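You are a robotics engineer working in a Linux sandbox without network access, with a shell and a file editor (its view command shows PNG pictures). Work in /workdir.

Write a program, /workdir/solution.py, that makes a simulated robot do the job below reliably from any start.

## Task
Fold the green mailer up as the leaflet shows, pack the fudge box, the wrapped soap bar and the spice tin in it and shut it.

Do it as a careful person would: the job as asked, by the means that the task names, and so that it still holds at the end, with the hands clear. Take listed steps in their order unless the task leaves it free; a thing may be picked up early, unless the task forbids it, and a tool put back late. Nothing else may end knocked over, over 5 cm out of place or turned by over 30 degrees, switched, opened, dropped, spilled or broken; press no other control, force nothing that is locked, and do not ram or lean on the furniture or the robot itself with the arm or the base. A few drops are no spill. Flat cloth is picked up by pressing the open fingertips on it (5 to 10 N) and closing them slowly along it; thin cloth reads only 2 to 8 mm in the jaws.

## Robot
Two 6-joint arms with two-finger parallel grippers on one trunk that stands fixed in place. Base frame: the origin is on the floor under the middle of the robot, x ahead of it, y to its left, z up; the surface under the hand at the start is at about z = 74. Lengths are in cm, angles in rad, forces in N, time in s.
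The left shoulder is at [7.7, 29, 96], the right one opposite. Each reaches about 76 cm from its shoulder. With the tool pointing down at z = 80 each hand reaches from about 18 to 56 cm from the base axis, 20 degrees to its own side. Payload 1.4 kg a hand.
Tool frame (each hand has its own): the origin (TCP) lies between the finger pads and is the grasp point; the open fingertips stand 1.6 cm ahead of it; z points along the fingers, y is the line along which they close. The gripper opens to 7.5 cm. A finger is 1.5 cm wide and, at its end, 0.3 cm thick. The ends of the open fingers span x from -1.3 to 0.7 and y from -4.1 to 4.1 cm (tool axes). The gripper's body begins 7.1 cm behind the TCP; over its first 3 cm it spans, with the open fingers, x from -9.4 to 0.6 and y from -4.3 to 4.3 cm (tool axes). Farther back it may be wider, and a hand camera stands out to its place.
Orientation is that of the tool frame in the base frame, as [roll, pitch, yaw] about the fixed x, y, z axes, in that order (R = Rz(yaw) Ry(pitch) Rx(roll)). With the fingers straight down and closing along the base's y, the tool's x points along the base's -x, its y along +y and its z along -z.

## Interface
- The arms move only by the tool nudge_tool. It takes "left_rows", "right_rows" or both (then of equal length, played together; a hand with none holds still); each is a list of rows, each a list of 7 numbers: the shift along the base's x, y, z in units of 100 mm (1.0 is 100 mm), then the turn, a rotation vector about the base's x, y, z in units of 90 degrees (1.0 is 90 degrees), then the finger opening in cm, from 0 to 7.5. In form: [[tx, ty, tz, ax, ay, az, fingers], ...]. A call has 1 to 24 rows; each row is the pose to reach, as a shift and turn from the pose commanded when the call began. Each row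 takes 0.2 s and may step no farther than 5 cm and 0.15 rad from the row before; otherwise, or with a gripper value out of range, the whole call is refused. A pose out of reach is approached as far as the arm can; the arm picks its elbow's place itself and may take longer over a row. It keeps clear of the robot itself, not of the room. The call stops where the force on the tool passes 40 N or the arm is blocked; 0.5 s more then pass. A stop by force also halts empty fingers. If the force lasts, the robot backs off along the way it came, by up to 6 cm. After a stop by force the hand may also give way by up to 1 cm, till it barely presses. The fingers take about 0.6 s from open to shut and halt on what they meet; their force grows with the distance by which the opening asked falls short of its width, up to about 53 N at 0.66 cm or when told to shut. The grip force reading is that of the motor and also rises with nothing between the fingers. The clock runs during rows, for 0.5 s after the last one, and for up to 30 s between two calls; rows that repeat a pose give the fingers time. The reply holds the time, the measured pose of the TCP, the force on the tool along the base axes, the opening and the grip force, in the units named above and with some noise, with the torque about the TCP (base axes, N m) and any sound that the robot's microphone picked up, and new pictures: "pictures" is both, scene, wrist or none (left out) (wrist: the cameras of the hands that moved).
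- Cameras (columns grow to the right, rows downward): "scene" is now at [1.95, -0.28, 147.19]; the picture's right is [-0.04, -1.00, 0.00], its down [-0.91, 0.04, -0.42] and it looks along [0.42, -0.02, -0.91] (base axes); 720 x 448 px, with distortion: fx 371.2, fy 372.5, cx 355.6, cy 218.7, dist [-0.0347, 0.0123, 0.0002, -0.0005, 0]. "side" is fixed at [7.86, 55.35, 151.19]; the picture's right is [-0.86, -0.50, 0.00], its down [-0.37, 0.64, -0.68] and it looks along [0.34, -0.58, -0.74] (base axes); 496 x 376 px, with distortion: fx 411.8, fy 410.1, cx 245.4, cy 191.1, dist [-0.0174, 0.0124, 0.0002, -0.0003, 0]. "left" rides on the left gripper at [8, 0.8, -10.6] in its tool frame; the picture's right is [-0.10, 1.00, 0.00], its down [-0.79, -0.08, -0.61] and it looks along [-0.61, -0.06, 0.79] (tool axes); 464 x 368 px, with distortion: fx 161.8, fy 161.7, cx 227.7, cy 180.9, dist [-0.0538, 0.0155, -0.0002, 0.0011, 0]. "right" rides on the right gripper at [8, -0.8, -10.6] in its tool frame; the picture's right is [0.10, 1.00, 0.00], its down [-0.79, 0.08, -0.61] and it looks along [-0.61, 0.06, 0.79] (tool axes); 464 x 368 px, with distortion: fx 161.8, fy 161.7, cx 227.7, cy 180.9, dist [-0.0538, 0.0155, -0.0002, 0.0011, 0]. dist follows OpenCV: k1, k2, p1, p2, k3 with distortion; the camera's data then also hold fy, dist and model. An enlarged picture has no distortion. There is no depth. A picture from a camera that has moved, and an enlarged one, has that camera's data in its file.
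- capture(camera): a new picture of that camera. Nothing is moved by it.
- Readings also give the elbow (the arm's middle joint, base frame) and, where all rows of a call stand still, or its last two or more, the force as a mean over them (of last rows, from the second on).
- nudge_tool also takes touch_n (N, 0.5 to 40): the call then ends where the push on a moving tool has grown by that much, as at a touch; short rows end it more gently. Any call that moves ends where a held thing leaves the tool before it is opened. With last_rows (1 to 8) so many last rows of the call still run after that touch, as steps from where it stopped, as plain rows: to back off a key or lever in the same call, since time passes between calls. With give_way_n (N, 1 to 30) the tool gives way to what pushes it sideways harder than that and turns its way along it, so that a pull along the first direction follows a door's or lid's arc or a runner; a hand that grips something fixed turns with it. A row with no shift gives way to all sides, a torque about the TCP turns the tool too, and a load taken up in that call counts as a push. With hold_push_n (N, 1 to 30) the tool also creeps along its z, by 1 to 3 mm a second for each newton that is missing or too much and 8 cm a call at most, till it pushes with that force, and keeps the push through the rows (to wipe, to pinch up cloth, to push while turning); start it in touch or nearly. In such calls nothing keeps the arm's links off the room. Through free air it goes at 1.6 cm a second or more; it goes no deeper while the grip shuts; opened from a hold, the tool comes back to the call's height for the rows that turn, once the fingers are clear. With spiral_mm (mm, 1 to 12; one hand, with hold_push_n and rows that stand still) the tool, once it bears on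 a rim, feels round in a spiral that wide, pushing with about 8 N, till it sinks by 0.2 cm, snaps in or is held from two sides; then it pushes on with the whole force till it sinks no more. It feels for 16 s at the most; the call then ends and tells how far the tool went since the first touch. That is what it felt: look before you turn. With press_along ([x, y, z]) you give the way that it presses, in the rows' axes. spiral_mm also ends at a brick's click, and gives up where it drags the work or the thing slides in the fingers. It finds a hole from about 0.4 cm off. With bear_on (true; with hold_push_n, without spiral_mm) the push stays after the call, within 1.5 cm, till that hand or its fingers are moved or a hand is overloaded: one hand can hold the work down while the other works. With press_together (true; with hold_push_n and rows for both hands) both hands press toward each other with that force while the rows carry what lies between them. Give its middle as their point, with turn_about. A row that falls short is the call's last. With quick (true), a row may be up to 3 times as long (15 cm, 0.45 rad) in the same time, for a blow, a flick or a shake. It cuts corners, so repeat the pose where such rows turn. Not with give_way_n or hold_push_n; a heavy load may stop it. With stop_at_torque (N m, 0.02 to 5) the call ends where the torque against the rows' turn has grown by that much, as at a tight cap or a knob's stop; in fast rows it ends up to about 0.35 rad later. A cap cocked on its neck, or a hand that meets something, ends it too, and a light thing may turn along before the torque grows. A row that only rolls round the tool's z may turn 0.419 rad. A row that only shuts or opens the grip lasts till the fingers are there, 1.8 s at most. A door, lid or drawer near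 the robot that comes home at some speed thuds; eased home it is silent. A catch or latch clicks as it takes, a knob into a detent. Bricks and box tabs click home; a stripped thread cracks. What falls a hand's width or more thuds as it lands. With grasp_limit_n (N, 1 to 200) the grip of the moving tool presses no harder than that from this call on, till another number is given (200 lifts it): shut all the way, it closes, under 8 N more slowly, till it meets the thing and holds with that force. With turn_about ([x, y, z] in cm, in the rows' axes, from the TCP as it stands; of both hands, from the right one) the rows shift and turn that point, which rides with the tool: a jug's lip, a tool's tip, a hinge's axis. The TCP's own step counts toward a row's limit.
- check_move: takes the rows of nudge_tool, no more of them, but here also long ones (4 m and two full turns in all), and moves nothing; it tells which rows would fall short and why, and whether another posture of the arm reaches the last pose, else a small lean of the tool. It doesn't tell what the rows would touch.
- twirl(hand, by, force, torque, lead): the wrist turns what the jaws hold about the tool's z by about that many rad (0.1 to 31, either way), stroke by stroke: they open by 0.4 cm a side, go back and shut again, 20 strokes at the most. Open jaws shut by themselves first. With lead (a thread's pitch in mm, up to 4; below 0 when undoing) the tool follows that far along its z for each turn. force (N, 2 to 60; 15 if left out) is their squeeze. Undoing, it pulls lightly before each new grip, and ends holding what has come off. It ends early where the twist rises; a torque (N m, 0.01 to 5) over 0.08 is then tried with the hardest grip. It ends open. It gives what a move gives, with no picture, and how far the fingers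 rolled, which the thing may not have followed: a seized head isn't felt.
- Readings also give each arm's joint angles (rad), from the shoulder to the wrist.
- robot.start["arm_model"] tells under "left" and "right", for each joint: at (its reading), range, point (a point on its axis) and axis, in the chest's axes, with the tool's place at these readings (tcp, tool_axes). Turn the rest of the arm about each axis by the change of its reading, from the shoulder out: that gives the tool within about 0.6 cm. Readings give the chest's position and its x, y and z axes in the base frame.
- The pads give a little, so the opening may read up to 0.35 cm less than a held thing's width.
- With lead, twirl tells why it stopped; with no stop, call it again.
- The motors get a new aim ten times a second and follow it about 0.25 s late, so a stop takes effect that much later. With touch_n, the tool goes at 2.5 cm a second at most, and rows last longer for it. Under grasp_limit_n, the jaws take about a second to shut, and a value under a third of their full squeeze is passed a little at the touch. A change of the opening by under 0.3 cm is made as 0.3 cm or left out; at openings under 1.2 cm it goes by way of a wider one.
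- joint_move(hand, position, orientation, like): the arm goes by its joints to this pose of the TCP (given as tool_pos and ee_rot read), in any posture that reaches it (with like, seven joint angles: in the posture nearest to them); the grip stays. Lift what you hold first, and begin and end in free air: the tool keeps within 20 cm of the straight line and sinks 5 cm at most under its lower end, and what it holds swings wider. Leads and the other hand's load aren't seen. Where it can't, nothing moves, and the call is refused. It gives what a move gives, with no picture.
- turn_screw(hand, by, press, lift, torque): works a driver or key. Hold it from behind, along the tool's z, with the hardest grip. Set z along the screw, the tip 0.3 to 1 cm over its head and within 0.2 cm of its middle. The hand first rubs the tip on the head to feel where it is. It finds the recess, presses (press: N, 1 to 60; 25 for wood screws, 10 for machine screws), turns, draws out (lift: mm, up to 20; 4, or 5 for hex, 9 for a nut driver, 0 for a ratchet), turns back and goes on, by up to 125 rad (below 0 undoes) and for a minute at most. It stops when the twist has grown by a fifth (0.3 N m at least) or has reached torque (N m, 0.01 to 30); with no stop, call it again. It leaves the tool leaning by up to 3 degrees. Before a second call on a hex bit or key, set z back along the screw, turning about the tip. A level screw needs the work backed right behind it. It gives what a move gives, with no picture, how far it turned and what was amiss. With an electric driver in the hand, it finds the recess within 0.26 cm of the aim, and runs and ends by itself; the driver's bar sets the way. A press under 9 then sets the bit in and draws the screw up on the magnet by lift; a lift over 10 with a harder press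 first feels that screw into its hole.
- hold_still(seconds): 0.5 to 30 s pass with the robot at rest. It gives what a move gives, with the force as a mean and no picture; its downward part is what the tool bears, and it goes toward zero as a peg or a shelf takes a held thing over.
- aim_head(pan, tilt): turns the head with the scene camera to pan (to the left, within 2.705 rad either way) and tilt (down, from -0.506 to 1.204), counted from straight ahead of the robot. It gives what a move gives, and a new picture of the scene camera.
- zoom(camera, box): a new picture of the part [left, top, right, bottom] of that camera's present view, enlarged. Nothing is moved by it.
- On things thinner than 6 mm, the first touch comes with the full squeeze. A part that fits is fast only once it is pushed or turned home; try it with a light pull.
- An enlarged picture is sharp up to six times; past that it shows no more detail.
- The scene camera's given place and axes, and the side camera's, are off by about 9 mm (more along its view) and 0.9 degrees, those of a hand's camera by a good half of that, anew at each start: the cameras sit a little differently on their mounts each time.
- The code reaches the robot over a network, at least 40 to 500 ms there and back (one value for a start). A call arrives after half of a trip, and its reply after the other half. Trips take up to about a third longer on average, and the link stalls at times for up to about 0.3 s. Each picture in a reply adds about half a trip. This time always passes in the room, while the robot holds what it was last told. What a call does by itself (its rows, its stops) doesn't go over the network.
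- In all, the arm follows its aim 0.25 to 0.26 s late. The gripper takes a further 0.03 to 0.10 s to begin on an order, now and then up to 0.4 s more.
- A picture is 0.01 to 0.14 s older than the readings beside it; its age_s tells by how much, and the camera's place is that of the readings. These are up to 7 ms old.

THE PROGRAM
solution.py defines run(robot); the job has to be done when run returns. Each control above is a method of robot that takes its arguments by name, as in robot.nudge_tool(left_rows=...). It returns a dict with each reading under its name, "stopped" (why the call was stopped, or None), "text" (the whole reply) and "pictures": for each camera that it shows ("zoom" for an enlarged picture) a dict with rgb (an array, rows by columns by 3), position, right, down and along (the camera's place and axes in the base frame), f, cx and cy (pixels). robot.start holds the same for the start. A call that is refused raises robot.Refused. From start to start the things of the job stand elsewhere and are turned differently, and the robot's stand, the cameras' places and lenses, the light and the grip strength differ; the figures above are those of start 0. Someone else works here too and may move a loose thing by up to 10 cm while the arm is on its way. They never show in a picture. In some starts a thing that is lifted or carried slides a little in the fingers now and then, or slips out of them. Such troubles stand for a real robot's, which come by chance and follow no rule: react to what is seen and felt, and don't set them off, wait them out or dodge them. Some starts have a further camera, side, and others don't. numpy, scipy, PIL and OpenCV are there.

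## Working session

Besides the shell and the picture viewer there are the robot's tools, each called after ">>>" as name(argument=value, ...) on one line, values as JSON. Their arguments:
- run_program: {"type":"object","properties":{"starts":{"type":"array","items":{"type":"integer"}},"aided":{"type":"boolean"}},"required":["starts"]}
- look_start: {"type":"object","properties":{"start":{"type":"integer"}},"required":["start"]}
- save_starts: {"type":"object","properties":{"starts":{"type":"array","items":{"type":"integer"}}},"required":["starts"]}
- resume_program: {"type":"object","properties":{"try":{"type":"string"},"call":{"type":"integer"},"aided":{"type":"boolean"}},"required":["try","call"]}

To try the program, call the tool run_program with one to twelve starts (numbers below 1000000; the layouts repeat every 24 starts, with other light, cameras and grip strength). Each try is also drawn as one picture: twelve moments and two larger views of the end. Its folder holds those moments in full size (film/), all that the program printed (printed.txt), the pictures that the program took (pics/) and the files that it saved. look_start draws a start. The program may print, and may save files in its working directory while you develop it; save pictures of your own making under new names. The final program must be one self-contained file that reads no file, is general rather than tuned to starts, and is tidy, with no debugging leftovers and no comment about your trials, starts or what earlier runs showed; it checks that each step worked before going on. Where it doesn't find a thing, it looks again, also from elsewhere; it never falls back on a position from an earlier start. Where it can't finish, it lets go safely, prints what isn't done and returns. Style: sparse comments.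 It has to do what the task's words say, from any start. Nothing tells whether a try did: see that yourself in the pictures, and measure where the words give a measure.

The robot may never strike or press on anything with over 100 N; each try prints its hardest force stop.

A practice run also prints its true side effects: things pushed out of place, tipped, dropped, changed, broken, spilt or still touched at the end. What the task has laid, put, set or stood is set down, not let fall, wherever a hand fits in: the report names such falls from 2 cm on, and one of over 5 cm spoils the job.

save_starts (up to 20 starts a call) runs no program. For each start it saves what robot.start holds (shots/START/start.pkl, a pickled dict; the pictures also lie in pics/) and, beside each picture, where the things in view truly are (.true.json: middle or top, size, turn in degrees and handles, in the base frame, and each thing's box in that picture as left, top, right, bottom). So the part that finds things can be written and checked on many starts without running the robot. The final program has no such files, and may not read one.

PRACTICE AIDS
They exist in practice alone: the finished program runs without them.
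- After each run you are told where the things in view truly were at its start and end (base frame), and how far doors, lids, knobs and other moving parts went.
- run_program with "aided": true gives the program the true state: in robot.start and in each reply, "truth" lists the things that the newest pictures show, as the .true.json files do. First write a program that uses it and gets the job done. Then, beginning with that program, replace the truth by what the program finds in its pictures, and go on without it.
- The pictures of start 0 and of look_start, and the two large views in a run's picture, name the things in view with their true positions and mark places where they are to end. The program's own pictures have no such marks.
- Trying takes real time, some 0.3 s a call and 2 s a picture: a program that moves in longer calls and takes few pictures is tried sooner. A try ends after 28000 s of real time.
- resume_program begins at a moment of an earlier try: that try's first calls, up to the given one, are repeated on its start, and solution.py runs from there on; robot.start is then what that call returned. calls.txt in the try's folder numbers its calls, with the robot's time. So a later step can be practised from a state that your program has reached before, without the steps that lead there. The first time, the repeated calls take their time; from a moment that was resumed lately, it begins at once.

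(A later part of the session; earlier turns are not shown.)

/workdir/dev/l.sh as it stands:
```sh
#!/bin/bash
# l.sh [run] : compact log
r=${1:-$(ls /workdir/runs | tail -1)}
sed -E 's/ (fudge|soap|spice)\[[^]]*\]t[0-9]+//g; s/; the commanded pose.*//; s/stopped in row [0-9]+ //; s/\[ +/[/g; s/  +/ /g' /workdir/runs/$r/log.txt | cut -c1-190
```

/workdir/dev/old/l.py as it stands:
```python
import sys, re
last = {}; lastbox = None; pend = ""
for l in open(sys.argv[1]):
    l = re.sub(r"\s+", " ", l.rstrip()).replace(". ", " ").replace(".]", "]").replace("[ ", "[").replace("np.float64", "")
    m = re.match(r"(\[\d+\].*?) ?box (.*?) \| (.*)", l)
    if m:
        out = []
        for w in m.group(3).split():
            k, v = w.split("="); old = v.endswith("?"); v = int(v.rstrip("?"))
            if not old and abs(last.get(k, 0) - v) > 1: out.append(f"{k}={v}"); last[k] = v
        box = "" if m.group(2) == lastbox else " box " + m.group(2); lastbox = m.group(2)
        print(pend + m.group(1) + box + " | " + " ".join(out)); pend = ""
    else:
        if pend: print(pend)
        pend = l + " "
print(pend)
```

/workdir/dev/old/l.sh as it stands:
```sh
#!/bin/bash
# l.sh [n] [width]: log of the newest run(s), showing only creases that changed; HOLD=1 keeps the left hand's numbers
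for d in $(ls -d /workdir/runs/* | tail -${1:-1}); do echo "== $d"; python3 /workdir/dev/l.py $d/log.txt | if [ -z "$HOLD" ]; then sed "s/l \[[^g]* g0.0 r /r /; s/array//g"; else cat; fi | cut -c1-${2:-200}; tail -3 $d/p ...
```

```bash
cd /workdir; cat src/f_job.py
```

```text
# ---------------------------------------------------------------- the job

# Room that the mailer and the fingers need on the table, as half widths and spans of v.
LID_FLAT = [(14.8, -11.8, 22.5), (8.5, 20, 28.3)]
ROOM_FLAT, ROOM_CREASED = LID_FLAT + [(22.9, -5.4, 5.4), (25.3, -2, 4)], LID_FLAT + [(20, -5.4, 5.4)]
ROOM_RAISED = [(20, -5.4, 5.4), (14.8, -13, 13), (8.5, 12, 19)]
ROOM_WALLED, ROOM_BOX = [(23, -6, 6), (15.5, -8, 10)], [(15, -12, 10)]


class Hands:
    """Moves that all steps share."""

    def __init__(self, robot):
        self.body = Body(robot)
        self.eyes = Eyes(self.body)
        self.m, self.edge, self.clutter, self.goods, self.holding = None, None, np.zeros((0, 3)), [], {}
        self.undone, self.unpacked, self.laid = ["folded", "packed", "shut"], ["block", "block", "tin"], []
        self.failed, self.load, self.filled, self.retrievals = [], (), 0, 0

    def things(self):
        return np.concatenate([self.clutter] + [good.surface() for good in self.goods])

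    def room(self, h):
        other = self.body.arm[OTHER[h]]
        return Room(np.r_[self.things(), self.m.surface()], other.kin.spheres(other.q, other.width))

    def hindrance(self, h, goal):
        """By how much the arm would fall short of a goal or meet the robot's front; a goal that failed once counts too."""
        miss = max(self.body.arm[h].kin.reach(goal.raised(z))[1] for z in (0, 7))
        failed = any(norm(goal.p - old.p) < 0.7 and norm(goal.R - old.R) < 0.15 for old in self.failed)
        return miss + max(0, 16.7 - (goal.p + HAND_CORNERS @ goal.R.T)[:, 0].min()) + failed

    def awkwardness(self, h, goals):
        """For each goal, how hard it is to get to and how near it brings the arm to things."""
        kin, room, costs = self.body.arm[h].kin, self.room(h), []
        for goal in goals:
            q = kin.reach(goal)[0]
            centres, radii = kin.spheres(q, goal.grip)
            costs.append(30 * self.hindrance(h, goal) + (np.maximum(2.5 + radii - room.clearance(centres), 0) ** 2).sum() + abs(q[5]))
        return np.array(costs)

    def handiest(self, h, goals):
        return goals[np.argmin(self.awkwardness(h, goals))]

    def go(self, goals, **options):
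        self.body.move({h: self.room(h).route(self.body.arm[h], goal) for h, goal in goals.items()}, 3.5, **options)

    def carry(self, h, goal):
        self.one(h, self.room(h).route(self.body.arm[h], goal, self.load), 2.5, carrying=True)

    def one(self, h, goals, speed, rest=0, **options):
        self.body.move({h: goals}, speed, rest, **options)

    def both(self, pose, ways, speed, rest=0):
        """Both hands through the poses with these arguments."""
        self.body.move({h: [pose(h, *args) for args in ways] for h in HANDS}, speed, rest)

    def approach(self, goals, distance):
        self.go({h: goal.backed(distance) for h, goal in goals.items()})
        self.body.move({h: [goal] for h, goal in goals.items()}, 2.5)

    def park(self, *hands):
        away = [h for h in hands if norm(self.body.arm[h].here.p - parked(h).p) > 4]
        if away:
            self.go({h: parked(h) for h in away})
        for h in hands:
            if self.body.arm[h].adrift:
                self.body.anchor(h)

    def hold(self, h, tip, z, x, press):
        """Holds the mailer down with shut fingers, and sees where it lies then."""
        goal = self.m.goal(h, vec(*tip, CARD), z, x, 0)
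        self.approach({h: goal.backed(2)}, 8)
        self.holding[h] = goal.pushing(-0.6 * press * Z)
        self.one(h, [goal, self.holding[h]], 1, 1)
        self.holding[h] = self.holding[h].pushing(-np.clip(32 - self.body.arm[h].strain, 0, 0.4 * press) * Z)
        self.one(h, [self.holding[h]], 1, 1)
        self.look({"base": 0})

    def release(self):
        for h in list(self.holding):
            goal = self.holding.pop(h)
            self.one(h, [goal.slack(), goal.backed(10)], 2)

    def let_go(self):
        """After a stop: opens the fingers a little and draws the hands back, a caught one first and a holding one last."""
        order, self.holding = sorted(HANDS, key=lambda h: (h in self.holding, h not in self.body.caught)), {}
        for h in order:
            arm = self.body.arm[h]
            arm.contact = TIP
            if norm(arm.here.p - parked(h).p) > 4:
                loose = arm.here.opened(min(7.5, arm.width + 2))
                for goal in (loose, loose.backed(8), loose.raised(9), loose.shifted(6 * (Z - Y * SIDE[h]))):
                    with suppress(Stopped):
                        self.one(h, [goal], 1.5, 2, grasp_limit_n=200)
                        if goal is not loose and arm.point()[2] > TABLE + 7:
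                            break

    def withdraw(self):
        for _ in range(3):
            self.let_go()
            with suppress(Stopped):
                return self.park(*HANDS)
        raise Stuck("a hand is caught")

    def as_heard(self, m):
        """The tabs' click tells better than a picture does whether a side is latched."""
        for h in HANDS:
            if h in self.body.clicked:
                m = m.folded({f"{h} {part}": 89.5 for part in SIDE_PARTS} | {"base": 0, "front": 88.5, "back": 88.5})
            elif h in m.latched:
                m = m.folded({h + " top": 35, h + " inner": 70})
        return m

    def look(self, expected=None, before=None):
        """Sees where the mailer lies and how it is folded: as expected, as it was before, or otherwise."""
        m, expected = self.m, expected or {}
        guesses = [m.folded(expected)] + ([before.at(m.x, m.y, m.turn)] if before else [])
        self.m = self.as_heard(self.eyes.mailer([self.as_heard(guess) for guess in guesses], expected))
        if self.m.latched and lid_tilt(self.m) > 35 and not self.unpacked:
            self.go({"right": beside_box(self.m, "right")})
            self.m = lid_from_side(self.eyes.wrist("right"), self.m)
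            self.park("right")

    def recentred(self):
        """Sees where the mailer has been dragged to while hands are on it."""
        m = self.m
        found, support = follow(self.eyes.close_up(m.surface(), 5), [m], ())
        if support > 0.55:
            self.m = m.at(found.x, found.y, found.turn)
        return self.m

    def sweep(self, h, pose, start, legs, speed=1.2):
        """Folds a panel leg by leg, pushing harder where the hand lags, while the other hand holds against it."""
        gain, hold = 1, self.holding[OTHER[h]]
        for leg in ([start], *legs):
            folds = [fold for fold in leg if fold >= start]
            if folds:
                goals = [pose(fold, gain) for fold in folds]
                self.body.move({h: goals, OTHER[h]: [hold.pushing(-0.6 * goal.force * (X + Y)) for goal in goals]}, speed)
                push = pose(folds[-1], 1).force - pose(folds[-1], 0).force
                if norm(push) > 1:
                    gain = np.clip(self.body.arm[h].exerted @ push / (push @ push), 0.8, 1.8)
        self.one(OTHER[h], [hold], 1)

    def crowding(self, places, needs):
        """For each place, by how much other things intrude on the room that is needed there."""
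        x, y, turn = places.T[..., None]
        things = np.unique(np.round(self.things()[:, :2]), axis=0)
        (c, s), dx, dy = cos_sin(turn), things[:, 0] - x, things[:, 1] - y
        u, v = np.abs(dx * s - dy * c), dx * c + dy * s
        gaps = [np.maximum(u - half, np.maximum(low - v, v - high)).min(1, initial=9) for half, low, high in needs]
        return np.maximum(1.5 - np.array(gaps), 0).sum(0)

    def best_place(self, needs, nearest, farthest, turns=(0,)):
        xs = np.arange(nearest + 0.5, farthest + 3.1, 0.5)
        places = np.stack(np.meshgrid(xs, np.arange(-5, 5.1), turns), -1).reshape(-1, 3)
        x, y, turn = places.T
        wanted = np.clip(self.m.x, nearest + 1, max(nearest + 1, farthest - 1))
        costs = 4 * self.crowding(places, needs) + np.maximum(x - farthest, 0) + 0.3 * np.abs(y) + 0.2 * np.abs(turn)
        return self.m.at(*places[np.argmin(costs + 0.05 * np.abs(x - wanted))])

    def bring(self, needs, nearest, farthest, turns=(0,)):
        """Slides the mailer to where it lies square, between these distances and clear of other things."""
        for slack in (0, 0.5, 1, 1.5):
            m, to = self.m, self.best_place(needs, nearest, farthest, turns)
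            here, there = self.crowding(np.array([m.state[:3], to.state[:3]]), needs)
            if (nearest - 0.5 - slack / 2 < m.x < max(farthest, to.x) + 1 + slack and here < there + 0.8 + slack
                    and abs(m.y) < max(abs(to.y), 2) + 2 + slack and abs(m.turn) < max(abs(to.turn) + 4, 8) + 3 * slack):
                return
            self.slide_box(to) if self.m.latched else self.slide_blank(to)
            self.m = to
            self.park(*HANDS)
            self.look()
            if needs is ROOM_FLAT:
                self.find_goods()
        if abs(self.m.turn) > 25 or not nearest - 5 < self.m.x < farthest + 7:
            raise Stuck("the mailer can't be slid within reach")

    def slide_blank(self, to):
        m = self.m
        walled = m["back"] > 30
        if walled:
            spots = {h: vec(7.5 * SIDE[h], -2.3 if m["back"] > 62 else -0.8, CARD) for h in HANDS}
        else:
            spots = {h: pressing_spot(m, to, h, max(30.5, self.edge + 3)) for h in HANDS}

        def on(h, place, z=0, force=TCP):
            R = (place if walled else to).goal(h, TCP, slant(10, 10), FRONT).R
            return Goal(place.point(spots[h] + z * Z) - R @ TIP, R, 0, force)

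        self.approach({h: on(h, m).backed(2) for h in HANDS}, 7)
        self.both(on, [(m,), (m, 0, -5 * Z)], 1.5, 1)
        change = to.state[:3] - m.state[:3]
        count = int(max(norm(change[:2]), abs(change[2]) / 5) / 2.5) + 2
        for share in [*(np.arange(count) + 1) / count, 1, 1]:
            place = m.at(*m.state[:3] + change * vec(min(1, 1.5 * share), min(1, 1.5 * share), share))
            pull = {h: np.clip(arm.exerted, -6, 6) * (X + Y) for h, arm in self.body.arm.items()}
            self.body.move({h: [on(h, place, 0, pull[h] - 5 * Z)] for h in HANDS}, 1.5)
            if share == 1 and max(norm(arm.shortfall[:2]) for arm in self.body.arm.values()) < 0.7:
                break
        ends = {h: on(h, to).shifted(-arm.shortfall) for h, arm in self.body.arm.items()}
        self.body.move({h: [end.pushing(-5 * Z), end, end.backed(9)] for h, end in ends.items()}, 2)

    def slide_box(self, to):
        m, h = self.m, "left" if self.m.y + to.y > 0 else "right"
        self.approach({h: astride_front(m, h, 4.5)}, 7)
        self.one(h, [astride_front(m, h, grip) for grip in (2, 0)], 1, 3)
        self.one(h, [astride_front(to, h, 0)], 1, 1)
        self.body.settle(h)
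        self.body.fingers({h: 3})
        self.one(h, [astride_front(to, h, 3).backed(7)], 2)

    def find_goods(self):
        view = self.eyes.survey()
        free = (GRID[..., 0] > self.edge + 1) & (GRID[..., 0] < 66) & (np.abs(GRID[..., 1]) < 56)
        free &= cv2.dilate(silhouette(view, self.m), np.ones((5, 5))) == 0
        free &= Room(self.clutter).clearance(np.dstack([GRID, np.full(free.shape, TABLE + 5)])) > 1
        self.goods = self.eyes.goods(self.unpacked, GRID[::2, ::2][free[::2, ::2]])


class Job(Hands):
    def achieve(self, what, done, step, *args, expected=None, tries=4):
        """Repeats a step, and looks after each try, till it is seen to be done."""
        for _ in range(tries):
            before = self.m
            if done(before):
                return
            try:
                step(*args)
                self.park(*(h for h in HANDS if h not in self.holding))
                self.release()
                self.park(*HANDS)
            except Stopped as why:
                print(f"{step.__name__} was stopped: {why}")
                self.withdraw()
            self.look(expected, before)
        if not done(self.m):
            raise Stuck(what)

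    def run(self):
        self.size_up()
        for stage in (self.fold_tray, self.pack_goods, self.shut_lid):
            stage()
            self.undone.pop(0)

    def size_up(self):
        self.body.move({h: [parked(h)] for h in HANDS}, 3.5)
        self.park(*HANDS)
        for _ in range(3):
            blank = self.m = self.gauge(self.find_blank())
            self.park(*HANDS)
            view = self.eyes.survey()
            self.look()
            if norm((self.m.state - blank.state)[:3] * (1, 1, 0.3)) < 0.8:
                break
        self.edge = min(table_edge(view, self.m), self.m.x - 13)
        self.clutter = clutter(view, self.m)
        self.find_goods()

    def find_blank(self):
        for pan, tilt in ((0, 1.12), (0, 0.95), (0.3, 1.1), (-0.3, 1.1)):
            view = self.eyes.survey(pan, tilt)
            score, blank = locate(view, Mailer([40, 0, 0]), range(-180, 180, 6))
            if score > 0.5:
                return locate(view, blank, range(-4, 5))[1]
        raise Stuck("the mailer wasn't found")

    def gauge(self, blank):
        blank = self.eyes.gauge_head(blank)
        place, sights = blank.at(np.clip(blank.x + 3, 36.5, 41), np.clip(blank.y, -4, 4)), {h: [] for h in HANDS}
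        for sight in SIGHTS:
            self.both(lambda h: place.goal(h, *sight, 0), [()], 4, 1)
            for h in HANDS:
                sights[h] += self.eyes.sight(h, blank)
        return self.eyes.gauge_arms(blank, sights)

    # ------------------------------------------------------------ the tray

    def fold_tray(self):
        self.achieve("the inner walls aren't raised", lambda m: min(m.roll(h) for h in HANDS) > 22,
                     self.raise_inner_walls, expected={f"{h} {part}": 20 for h in HANDS for part in ("top", "inner")})
        self.achieve("the long creases aren't started", lambda m: m["front"] > 5 and m["back"] > 9,
                     self.start_creases, expected={"front": 12, "back": 14, "base": 14})
        self.achieve("the back wall isn't raised", lambda m: m["back"] > 36, self.raise_back, expected={"back": 50, "base": 0})
        self.achieve("the front wall isn't up", lambda m: m["front"] > 74, self.fold_front,
                     expected={"front": 84, **{h + " front ear": -35 for h in HANDS}})
        self.achieve("the back wall isn't up", lambda m: m["back"] > 74, self.fold_back, expected={"back": 82})
        for h in ("right", "left"):
            ears = [f"{h} {wall} ear" for wall in ("back", "front")]
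            self.achieve(f"the {h} ears aren't in", lambda m: min(m[ear] for ear in ears) > 66,
                         self.fold_ears, h, expected=dict.fromkeys(ears, 82))
        for h in ("left", "right"):
            self.achieve(f"the {h} outer wall isn't up", lambda m: m[h + " outer"] > 28, self.lift_side, h, expected={h + " outer": 43})
        for h in sorted(HANDS, key=lambda h: self.m[h + " wing"] - SIDE[h]):
            tried = {h + " outer": 50, h + " top": 35, h + " inner": 70, "front": 75, "back": 70}
< truncated lines 297-502 >
...wall, fold, grip) for grip in (2, 0)], 1, 4, grasp_limit_n=15)
        self.one(h, [round_ear(m, h, wall, (fold + 92) / 2, 0, 6), round_ear(m, h, wall, 92, 0, 11 if wall == "front" else 16)], 1, 2)

    def free_wall(self, h, wall):
        loose = round_ear(self.m, h, wall, 90, 3)
        self.one(h, [loose.opened(0), loose], 1, 2, grasp_limit_n=200)
        self.one(h, [loose.backed(8)], 2)

    def seat(self, h):
        """Leans the hand inward, which sets the tabs over their slots, and presses the ridge down with the palm."""
        arm = self.body.arm[h]
        arm.contact, arm.grip = PALM, 1.5
        for inward in (12, 14, 11, 15):
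            self.one(h, [on_ridge(self.m, h, 7.2, 0)], 1, 2, grasp_limit_n=16)
            m = self.recentred()
            self.one(h, [on_ridge(m, h, 7.1, 0, inward)], 1, 2)
            self.body.settle(h)
            for press, less, grip in ((8, 0, 1.5), (15, 0, 1.5), (21, 1, 1.5), (25, 4, 1.5), (23, 5, 2.2)):
                self.one(h, [on_ridge(m, h, 6.5, press, inward - less).opened(grip)], 1, 4)
            self.one(h, [on_ridge(m, h, *args).opened(2.2) for args in ((6.6, 8, 3), (7.2, 0))], 1, grasp_limit_n=200)
            if h in self.body.clicked:
                break
        arm.contact = TIP

    def press_home(self, *hands):
        """Presses latched ridges on with open jaws, rocking the palms, till the tabs are all the way in."""
        arms, press = {h: self.body.arm[h] for h in hands}, dict.fromkeys(hands, 22)
        self.body.move({h: [arm.here] for h, arm in arms.items()}, 1, 1)
        self.body.fingers(dict.fromkeys(hands, 3))
        m = self.recentred()
        for arm in arms.values():
            arm.contact = PALM
        self.body.move({h: [on_ridge(m, h, 7.2, 0, 7).opened(3)] for h in hands}, 1, 1)
        self.body.settle(*hands)
        for inward in (7, 7, 7, 7, 2, 11):
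            self.body.move({h: [on_ridge(m, h, 6.5, press[h], inward).opened(3)] for h in hands}, 1, 3)
            press = {h: min(35, press[h] + np.clip(32 - arm.strain, -2, 4.5)) for h, arm in arms.items()}
        self.body.move({h: [on_ridge(m, h, *args).opened(3) for args in ((6.6, 8, 3), (7.2, 0))] for h in hands}, 1)
        for arm in arms.values():
            arm.contact = TIP
        self.leave_sides(*hands)

    # ------------------------------------------------------------ the goods

    def pack_goods(self):
        for kind, u in zip(list(self.unpacked), (5.4, -5.4, 0)):
            self.filled = filling(self.eyes.near, self.m)
            self.achieve("not all goods are packed", lambda m: self.fuller() and not self.retrievals, self.pack, kind, u, tries=9)
            self.unpacked.remove(kind)

    def fuller(self):
        return filling(self.eyes.near, self.m) > self.filled + 9

    def pack(self, kind, u):
        if self.retrievals and self.fuller():
            return self.retrieve(kind)
        self.bring(ROOM_BOX, max(38, self.edge + 11), max(42, self.edge + 13))
        self.find_goods()
        found = [good for good in self.goods if good.kind == kind]
        if not found:
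            return
        good = min(found, key=lambda good: good.centre[0] - 40 * min(good.support, 0.5))
        h = "left" if good.centre[1] > 0 else "right"
        self.goods.remove(good)
        taking = self.handiest(h, grips_on(good, False, 7.5))
        if self.hindrance(h, taking) > 0.3:
            return self.shift_good(h, good, 7.5)
        self.pick(h, good, taking)
        if abs(self.body.arm[h].width - good.width + 0.1) > 0.45:
            raise Stopped("the good isn't gripped right")
        self.retrievals = 2
        try:
            above = self.lay(h, good, u)
        except Stopped as why:
            if self.body.arm[h].width > good.width - 1 and "left the tool" not in str(why):
                self.set_down(h, taking)
            raise
        self.retrievals = 0
        self.body.fingers({h: good.width + 0.7}, grasp_limit_n=200)
        self.one(h, [above.opened(good.width + 0.7)], 1.5)

    def pick(self, h, good, taking):
        arm = self.body.arm[h]
        self.failed.append(taking)
        self.go({h: taking.raised(7)}, grasp_limit_n=20)
        self.one(h, [taking.raised(1.8)], 2)
        self.body.settle(h)
        self.one(h, [taking.raised(0.1)], 0.6, 1)
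        if arm.shortfall[2] < -0.8:
            raise Stopped("a finger came down on something")
        self.body.fingers({h: 0}, 6)
        if not 4 < arm.width < 6.3:
            raise Stopped("the good isn't in the fingers")
        self.failed.pop()
        self.load = (good.surface() - taking.p) @ taking.R

    def lay(self, h, good, u):
        """Carries a good low over the table, lifts it over the wall and lowers it to the tray's floor."""
        m, arm, tin = self.m, self.body.arm[h], good.kind == "tin"
        level = m.R @ frame(Z, OUTWARD * SIDE[h] if tin else FRONT)
        axes = (rot(m.R @ X, 10) if tin else rot(m.R @ Y, -12 * np.sign(u))) @ level
        centre = m.point(vec(u, 0.35, 0.85)) + axes[:, 2] * HEIGHT / 2
        laying = round_good(good.kind, centre, axes, 0)
        above = laying.shifted(8.5 * axes[:, 2] + m.R @ FRONT * (0 if tin else 0.8))
        self.lift(h)
        if abs(m.local(good.centre)[0]) > 21:
            self.carry(h, round_good(good.kind, m.point(vec(18.5 * SIDE[h], -2, 3.6)), level, 0))
        self.carry(h, above)
        self.body.settle(h)
        view = self.eyes.wrist(h)
        slide = slide_in_hand(view, Good(good.kind, good.half, arm.point((centre - laying.p) @ laying.R), axes))
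        if not -2.4 < slide < 1.7:
            raise Stopped("the good is held by its end")
        shift = axes[:, 0] * np.clip(-0.8 * slide, -0.7, 1.7)
        self.one(h, [above.shifted(shift), laying.shifted(shift)], 1.2, carrying=True)
        if arm.shortfall[2] < -3:
            raise Stopped("the good came down on a wall")
        self.body.settle(h)
        self.laid.append(m.local(centre))
        return above.shifted(shift)

    def lift(self, h):
        here = self.body.arm[h].here
        within = (np.abs(self.m.local(here.p)[:2]) < (11, 7)).all()
        self.one(h, [here.raised(max(0.5, TABLE + (12 if within else 4.7) - here.p[2]))], 1.5, carrying=True)

    def set_down(self, h, setting):
        self.lift(h)
        self.carry(h, setting.opened(0).raised(3))
        self.one(h, [setting.opened(0)], 1, carrying=True)
        self.body.fingers({h: 6.5}, grasp_limit_n=200)
        self.one(h, [setting.opened(6.5).raised(7)], 2)

    def shift_good(self, h, good, opening):
        """Sets a good that lies awkwardly down on a free spot where the hand gets at it well."""
        taking, things = self.handiest(h, grips_on(good, True, opening)), np.r_[self.things(), self.m.surface()][:, :2]
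        spots = sorted((vec(x, -SIDE[h] * y, TABLE + HEIGHT / 2) for x in range(30, 51, 2) for y in range(26, 43, 2)),
                       key=lambda spot: norm(spot - good.centre) + 6 * max(0, 8 - norm(things - spot[:2], axis=1).min()))
        turns = [rot(Z, way - np.degrees(np.arctan2(taking.R[1, 0], taking.R[0, 0]))) for way in (90, -90)]
        setting = self.handiest(h, [Goal(spot + R @ (taking.p - good.centre), R @ taking.R, 7.5) for spot in spots[:3] for R in turns])
        self.pick(h, good, taking)
        self.set_down(h, setting)

    def retrieve(self, kind):
        """Takes out a good that has fallen into the tray, so that it can be laid properly."""
        self.retrievals -= 1
        floor = self.m.point(np.mgrid[-7:7.1:0.5, -3.5:3.6:0.5, :1].reshape(3, -1).T)
        found = [good for good in Outlines(self.eyes.close_up(floor, 9)).candidates(kind, floor[:, :2], CARD)
                 if all(norm(self.m.local(good.centre) - place) > 3 for place in self.laid)]
        if found:
            good = max(found, key=lambda good: good.support)
            h = min(HANDS, key=lambda h: self.awkwardness(h, grips_on(good, True, good.width + 1.3)[::3]).min())
            self.shift_good(h, good, good.width + 1.3)

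    # ------------------------------------------------------------ the lid

    def shut_lid(self):
        self.goods = []
        self.ready_lid()
        self.achieve("the lid isn't shut", lambda m: lid_tilt(m) > 84 and min(m[wing] for wing in WINGS) > 35, self.close_lid, "right",
                     expected={"lid": 90, "flap": 88, **dict.fromkeys(WINGS, 90)}, tries=5)

    def ready_lid(self):
        least = 55 if lid_tilt(self.m) < 16 else 62
        if self.m["flap"] < least or min(self.m[wing] for wing in WINGS) < 55:
            self.achieve("the lid isn't open", lambda m: lid_tilt(m) < 16, self.open_lid, expected={"lid": 0})
            for h in HANDS:
                self.achieve(f"the {h} wing isn't bent", lambda m: m[h + " wing"] > 55, self.bend_wing, h, expected={h + " wing": 66})
            self.achieve("the flap isn't bent", lambda m: m["flap"] > least, self.bend_flap, "right", expected={"flap": 66})

    def close_lid(self, h):
        if lid_tilt(self.m) > 62:
            self.approach({h: on_lid(self.m, h, lid_tilt(self.m), 7)}, 6)
        else:
            self.ready_lid()
            self.tuck_flap(h)
        m = self.m
        self.one(h, [on_lid(m, h, 88, 7, 8), on_lid(m, h, 93, 7, 12, -3)], 1, 3)
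        self.one(h, [on_lid(m, h, 90, 6.5), on_lid(m, h, 90, 6.5).raised(14)], 2)
        self.m = m.folded({"lid": 90, "flap": 88})

    def square_up(self):
        if lid_tilt(self.m) < 20:
            self.bring(ROOM_BOX, max(38.5, self.edge + 11), max(43, self.edge + 13))
        return self.m

    def bend_wing(self, hand):
        """Grips the wing and turns it far in, while the other hand holds the mailer by the other wing."""
        m = self.square_up()
        start = {h: m[h + " wing"] for h in HANDS}

        def wing(h, fold, grip, r=4):
            if h == hand:
                return round_wing(m, h, max(fold, start[h]), 51, grip, r)
            return round_wing(m, h, min(start[h], max(start[h] - 22, 175 - fold)), 70, grip, r)

        self.go({h: wing(h, -20, 6, 9) for h in HANDS})
        self.both(wing, [(-20, 6)], 2.5)
        self.both(wing, [(-20, 2), (-20, 0)], 1, 4)
        self.both(wing, [(fold, 0) for fold in (20, 45, 70, 95, 115, 132)], 1.5, 2)
        self.both(wing, [(fold, 0) for fold in (105, 85, 70)], 1.5)
        self.body.fingers(dict.fromkeys(HANDS, 3))
        self.both(wing, [(68, 3, 10)], 2.5)
        self.m = m.folded({hand + " wing": 66})

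    def bend_flap(self, h):
        """Grips the flap and turns it level while the box rocks back; then the rear finger alone pushes it on."""
        m = self.square_up()
        lid, start = lid_tilt(m), lid_tilt(m) + m["flap"]

        def round_flap(fold, grip, s=2.9, more=0, press=0):
            lean_back = ramp(fold, [start, max(start + 8, 60)], [lid, -25])
            return at_flap(m, h, lean_back, fold, max(fold, 12) + more, grip, s, press * vec(0, 0.25, -1), TIP)

        def behind_flap(lean_back, fold, tilt, grip, s, press=0):
            return at_flap(m, h, lean_back, fold, tilt, grip, s, -press * Z, finger(grip, -1))

        self.go({h: round_flap(start + 8, 7.5, 8, 8)})
        self.one(h, [round_flap(start + 4, 7.5, more=4)], 2.5)
        self.one(h, [round_flap(start, grip) for grip in (2, 0)], 1, 3)
        self.one(h, [round_flap(fold, 0, press=4.5) for fold in (10, 25, 40, 55, 70, 82) if fold > start or fold > 80], 1.5)
        self.one(h, [behind_flap(-24, 84 + 2 * i, 82, 0.7 * i, 2.9, 6.8).opened(0.7 * (i - 1)) for i in (1, 2, 3, 4)], 2, 1)
        sunk = self.body.arm[h].shortfall[2]
        if sunk < 0.3:
            self.one(h, [behind_flap(-24, ramp(m["flap"], [15, 45], [101, 106]), 82, 2.8, 2.9, min(11, 6.8 - 1.5 * sunk))], 0.3, 2)
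        if self.body.arm[h].shortfall[2] > 2.4:
            self.one(h, [under_flap(m, h, *args) for args in ((4.5, 13, 80), (-0.5, 15, 62), (-3, 20, 45))], 1.5)
        else:
            self.one(h, [behind_flap(*args) for args in ((-18, 90, 72, 4, 3), (-10, 72, 55, 5.5, 3.2), (-5, 56, 45, 7, 5), (-5, 50, 45, 7, 8))], 1.5)
        self.m = m.folded({"flap": 66})

    def swing_lid(self, to):
        """Sweeps both wings in between loosely held jaws and leads the lid to that tilt."""
        m = self.square_up()
        start = lid_tilt(m)

        def lid(h, *args):
            return round_lid(m, h, *args)

        ahead = ramp(start, [30, 45], [3, 2.3])
        self.go({h: lid(h, start, 18, ahead, 4.5, 8.5) for h in HANDS})
        self.both(lid, [(start, 14, ahead, 4.5)], 2.5)
        self.body.settle(*HANDS)
        self.both(lid, [(start, *args) for args in ((11.5, ahead, 4.5), (8.6, ahead, 4.4), (7, ahead - 0.4, 3.6), (6.1, 1.95, 2.1))], 1, 1)
        self.both(lid, [(fold, 6.1, 1.95, 2.1, 6.8, max(0, to / 47 * fold / 30)) for fold in np.linspace(start, to, 5)[1:]], 1.5, 2)
        self.m = m.folded({"lid": to, **dict.fromkeys(WINGS, 88)})

    def leave_wings(self, *hands):
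        ways = (6.6, 2.4, 3.6), (11, 2.3, 3.6), (18, 2.2, 3.6, 8)
        self.body.move({h: [round_lid(self.m, h, max(0, self.m["lid"] - 1), *args) for args in ways] for h in hands}, 1.3)

    def open_lid(self):
        self.swing_lid(-22)
        self.m = self.m.folded({"lid": 0})
        self.leave_wings(*HANDS)

    def tuck_flap(self, h):
        """Pinches the flap under over the lid's corner and lowers it behind the front wall."""
        self.swing_lid(50)
        self.leave_wings(h)
        other, arm = OTHER[h], self.body.arm[h]
        hold = round_lid(self.m, other, 50, 6.1, 1.95, 2.1)
        m = self.recentred()
        bending = [over_corner(m, h, 47, *args) for args in (
            (min(m["flap"], 70), 4.3, 5, 4, 0, 0, 10), (85, 4.3, 5, 1.5, 1, 0.5, 5), (104, 4.3, 4.5, 0.7, 1.5, 1.2), (118, 4.3, 4.3, 0, 2.5, 1.5))]
        self.approach({h: bending[0]}, 4)
        self.body.move({h: bending[1:], other: [hold.pushing(m.R @ FRONT * pull) for pull in (1.5, 2.2, 2.5)]}, 1, 1)
        m = self.recentred()
        self.one(h, [over_corner(m, h, 49, 122, 4.3, 4.3, 0, 3, 1)], 1, 1)
        self.leave_wings(other)
        for args in ((52, 124, 4.2, 4.4, 0, 3, 0.7), (61, 124, 3.9, 5.2, 0, 3.5, 0.5), (71, 122, 3.6, 6, 0, 4)):
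            self.one(h, [over_corner(m, h, *args)], 1, 1)
            m = self.recentred()
            lag = (over_corner(m, h, *args).p - arm.here.p) @ m.R
            if args[0] > 60 and (lag[1] > 1.35 or lag[2] < -1.2):
                self.one(h, bending[::-1] + [bending[0].backed(7)], 1.2)
                raise Stopped("the flap doesn't go in")
        for args in ((78, 6.3, 6, 12, 4.9), (82, 6.5, 7, 3)):
            self.one(h, [on_lid(m, h, *args)], 1, 2)


def run(robot):
    job = Job(robot)
    try:
        job.run()
    except (Stuck, Stopped, robot.Refused) as why:
        print(f"The mailer is not {', not '.join(job.undone)}: {why}")
        job.let_go()
    else:
        print("The mailer is folded, packed and shut.")
```

```bash
cd /workdir; ls runs/126_start459 runs/126_start459/film; ls runs/126_start459/pics | tail -8; sed -n 295,505p src/f_job.py | head -5; grep -n "lid_from_side" -A28 src/c_*.py | head -80; grep -n "def on_lid" -A14 src/e_poses.py; grep -n "def beside_box" -A8 src/e_poses.py; grep -n "def over_corner" -A16 src/e_poses.py; grep -n "def lid_tilt" -A6 src/*.py
```

```text
runs/126_start459:
calls.txt
ck1.pkl
ck11.pkl
ck12.pkl
ck13.pkl
ck14.pkl
ck15.pkl
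ck16.pkl
ck16_448.pkl
ck18.pkl
ck19.pkl
ck2.pkl
ck20.pkl
ck20_499.pkl
ck21.pkl
ck3.pkl
ck4.pkl
ck5.pkl
ck6.pkl
ck7.pkl
ck8.pkl
ck9.pkl
film
film.png
log.txt
pics
printed.txt
solution.py
views.pkl

runs/126_start459/film:
00_0s.png
01_41s.png
02_81s.png
03_125s.png
04_183s.png
05_263s.png
06_415s.png
07_577s.png
08_711s.png
09_809s.png
10_969s.png
11_1086s.png
576_zoom.json
576_zoom.png
578_zoom.json
578_zoom.png
584_zoom.json
584_zoom.png
587_right.json
587_right.png
        for h in sorted(HANDS, key=lambda h: self.m[h + " wing"] - SIDE[h]):
            tried = {h + " outer": 50, h + " top": 35, h + " inner": 70, "front": 75, "back": 70}
            self.achieve(f"the {h} wing is in the way", lambda m: m[h + " wing"] < 6 or not self.m.latched,
                         self.push_wing_back, h, expected={h + " wing": -4})
            self.achieve(f"the {h} inner wall isn't rolled in", lambda m: h in m.latched,
src/c_watch.py:118:def lid_from_side(view, mailer):
src/c_watch.py-119-    """From the head, a lid ajar looks much like a shut one; from the side it doesn't."""
src/c_watch.py-120-    states = np.array([mailer.folded({"lid": lid, "flap": flap}).state for lid in range(10, 93, 2) for flap in range(25, 125, 9)])
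src/c_watch.py-121-    return Mailer(states[np.argmax(Watch(view, mailer, ("lid", "flap")).scores(states))])
src/c_watch.py-122-
src/c_watch.py-123-
src/c_watch.py-124-def follow(view, guesses, changed):
src/c_watch.py-125-    """The mailer that fits the picture best, sought from these guesses, and the support that it has."""
src/c_watch.py-126-    watch, starts = Watch(view, guesses[0], changed), []
src/c_watch.py-127-    for guess in guesses + [locate(view, guess, range(-12, 13, 4))[1] for guess in guesses]:
src/c_watch.py-128-        if all(np.abs((guess.state - other) / np.r_[1, 1, 3, [8] * len(NAMES)]).max() > 1 for other in starts):
src/c_watch.py-129-            starts.append(guess.state)
src/c_watch.py-130-    found = np.array([watch.fitted(state) for state in starts])
src/c_watch.py-131-    best = found[np.argmax(watch.scores(found))]
src/c_watch.py-132-    return Mailer(best), watch.support(best)
src/c_watch.py-133-
src/c_watch.py-134-
180:def on_lid(m, h, lid, r, press=0, tilt=0, grip=7.5):
181-    return m.goal(h, on_outside(lid, r), *from_top(tilt, 10), grip, -press * Z, finger(grip, -1))
182-
183-
184-def beside_box(m, h):
185-    return m.goal(h, (16, 0, 19), lean(55), OUTWARD, 0)
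186-
187-
188-def parked(h):
189-    return Goal(vec(27, -40 * SIDE[h], 98), frame(-Z, -X), 0)
190-
191-
192-def round_good(kind, centre, axes, grip, tilt=24):
193-    """The hand leans along the first of the good's axes and closes along the second."""
194-    return Goal(centre + axes @ vec(0.5 if kind == "tin" else tilt / 18.5, 0, 1.1), axes @ frame(panel_axes(-Z, -X, tilt)[0], X), grip)
184:def beside_box(m, h):
185-    return m.goal(h, (16, 0, 19), lean(55), OUTWARD, 0)
186-
187-
188-def parked(h):
189-    return Goal(vec(27, -40 * SIDE[h], 98), frame(-Z, -X), 0)
190-
191-
192-def round_good(kind, centre, axes, grip, tilt=24):
171:def over_corner(m, h, lid, flap, s, r, gap, press=0, push=0, least_tilt=0):
172-    """The front finger on the flap and the rear one on the lid."""
173-    front, inner = on_outside(lid, LID_LENGTH, flap, s), panel_axes(Z, FRONT, lid)[1]
174-    span = on_outside(lid, r) - front
175-    tilt = max(least_tilt, np.degrees(np.arctan2(span[2], span[1])))
176-    grip = min(7.5, span @ inner / (panel_axes(Y, Z, tilt)[0] @ inner) + gap)
177-    return m.goal(h, front, *from_top(tilt, 16), grip, vec(0, push, -press), finger(grip, 1))
178-
179-
180-def on_lid(m, h, lid, r, press=0, tilt=0, grip=7.5):
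181-    return m.goal(h, on_outside(lid, r), *from_top(tilt, 10), grip, -press * Z, finger(grip, -1))
182-
183-
184-def beside_box(m, h):
185-    return m.goal(h, (16, 0, 19), lean(55), OUTWARD, 0)
186-
187-
src/e_poses.py:149:def lid_tilt(m):
src/e_poses.py-150-    return m["back"] + m["lid"] - 90
src/e_poses.py-151-
src/e_poses.py-152-
src/e_poses.py-153-def on_outside(lid, r, flap=0, s=0):
src/e_poses.py-154-    """A point on the outside of the lid, or of its flap."""
src/e_poses.py-155-    along, inner = panel_axes(Z, FRONT, lid + flap)
```

```bash
cd /workdir; for d in runs/12[3-6]_start*; do echo -n "$d: "; dev/l.sh $(basename $d) 2>/dev/null | grep "^SIDE" | tr '\n' ';'; echo; done
```

```text
runs/123_start361: SIDE lid 92/91 flap 79/88;
runs/123_start363: SIDE lid 92/91 flap 79/88;
runs/123_start364: SIDE lid 92/91 flap 79/88;
runs/123_start366: SIDE lid 92/90 flap 70/90;
runs/123_start370: SIDE lid 92/91 flap 79/88;
runs/123_start372: 
runs/123_start374: SIDE lid 92/91 flap 79/88;
runs/123_start377: SIDE lid 92/90 flap 88/90;
runs/123_start379: SIDE lid 92/91 flap 88/88;
runs/123_start380: SIDE lid 92/91 flap 79/88;
runs/123_start382: SIDE lid 92/91 flap 79/88;
runs/123_start383: 
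runs/124_start372: SIDE lid 92/91 flap 79/88;
runs/124_start383: SIDE lid 92/91 flap 79/88;
runs/124_start402: SIDE lid 40/35 flap 61/70;SIDE lid 92/91 flap 79/88;
runs/124_start405: SIDE lid 92/91 flap 79/88;
runs/124_start408: SIDE lid 92/91 flap 79/88;
runs/124_start410: SIDE lid 38/34 flap 70/72;SIDE lid 92/91 flap 79/88;
runs/124_start411: SIDE lid 92/91 flap 79/88;
runs/124_start413: SIDE lid 36/33 flap 70/73;SIDE lid 92/91 flap 79/88;
runs/124_start415: SIDE lid 92/91 flap 79/88;
runs/124_start417: 
runs/124_start421: SIDE lid 92/91 flap 79/88;
runs/124_start423: SIDE lid 92/91 flap 79/88;
runs/125_start433: SIDE lid 92/91 flap 79/88;
runs/125_start435: SIDE lid 92/91 flap 79/88;
runs/125_start436: SIDE lid 92/91 flap 61/88;
runs/125_start438: SIDE lid 92/91 flap 79/88;
runs/125_start441: SIDE lid 92/91 flap 88/88;
runs/125_start444: SIDE lid 92/91 flap 79/88;
runs/125_start446: SIDE lid 92/91 flap 79/88;
runs/125_start447: SIDE lid 92/91 flap 79/88;
runs/125_start449: SIDE lid 92/91 flap 79/88;
runs/125_start451: SIDE lid 92/91 flap 79/88;
runs/125_start452: SIDE lid 90/91 flap 61/88;
runs/125_start453: SIDE lid 92/91 flap 79/88;
runs/126_start456: SIDE lid 92/91 flap 79/88;
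runs/126_start458: SIDE lid 92/91 flap 79/88;
runs/126_start459: SIDE lid 92/83 flap 115/96;
runs/126_start461: SIDE lid 92/91 flap 79/88;
runs/126_start463: SIDE lid 92/91 flap 79/88;
runs/126_start464: SIDE lid 92/91 flap 79/88;
runs/126_start466: SIDE lid 92/91 flap 79/88;
runs/126_start469: SIDE lid 92/91 flap 79/88;
runs/126_start471: SIDE lid 92/91 flap 79/88;
runs/126_start472: SIDE lid 92/91 flap 79/88;
runs/126_start474: SIDE lid 92/91 flap 79/88;
runs/126_start479: SIDE lid 92/91 flap 79/88;
```

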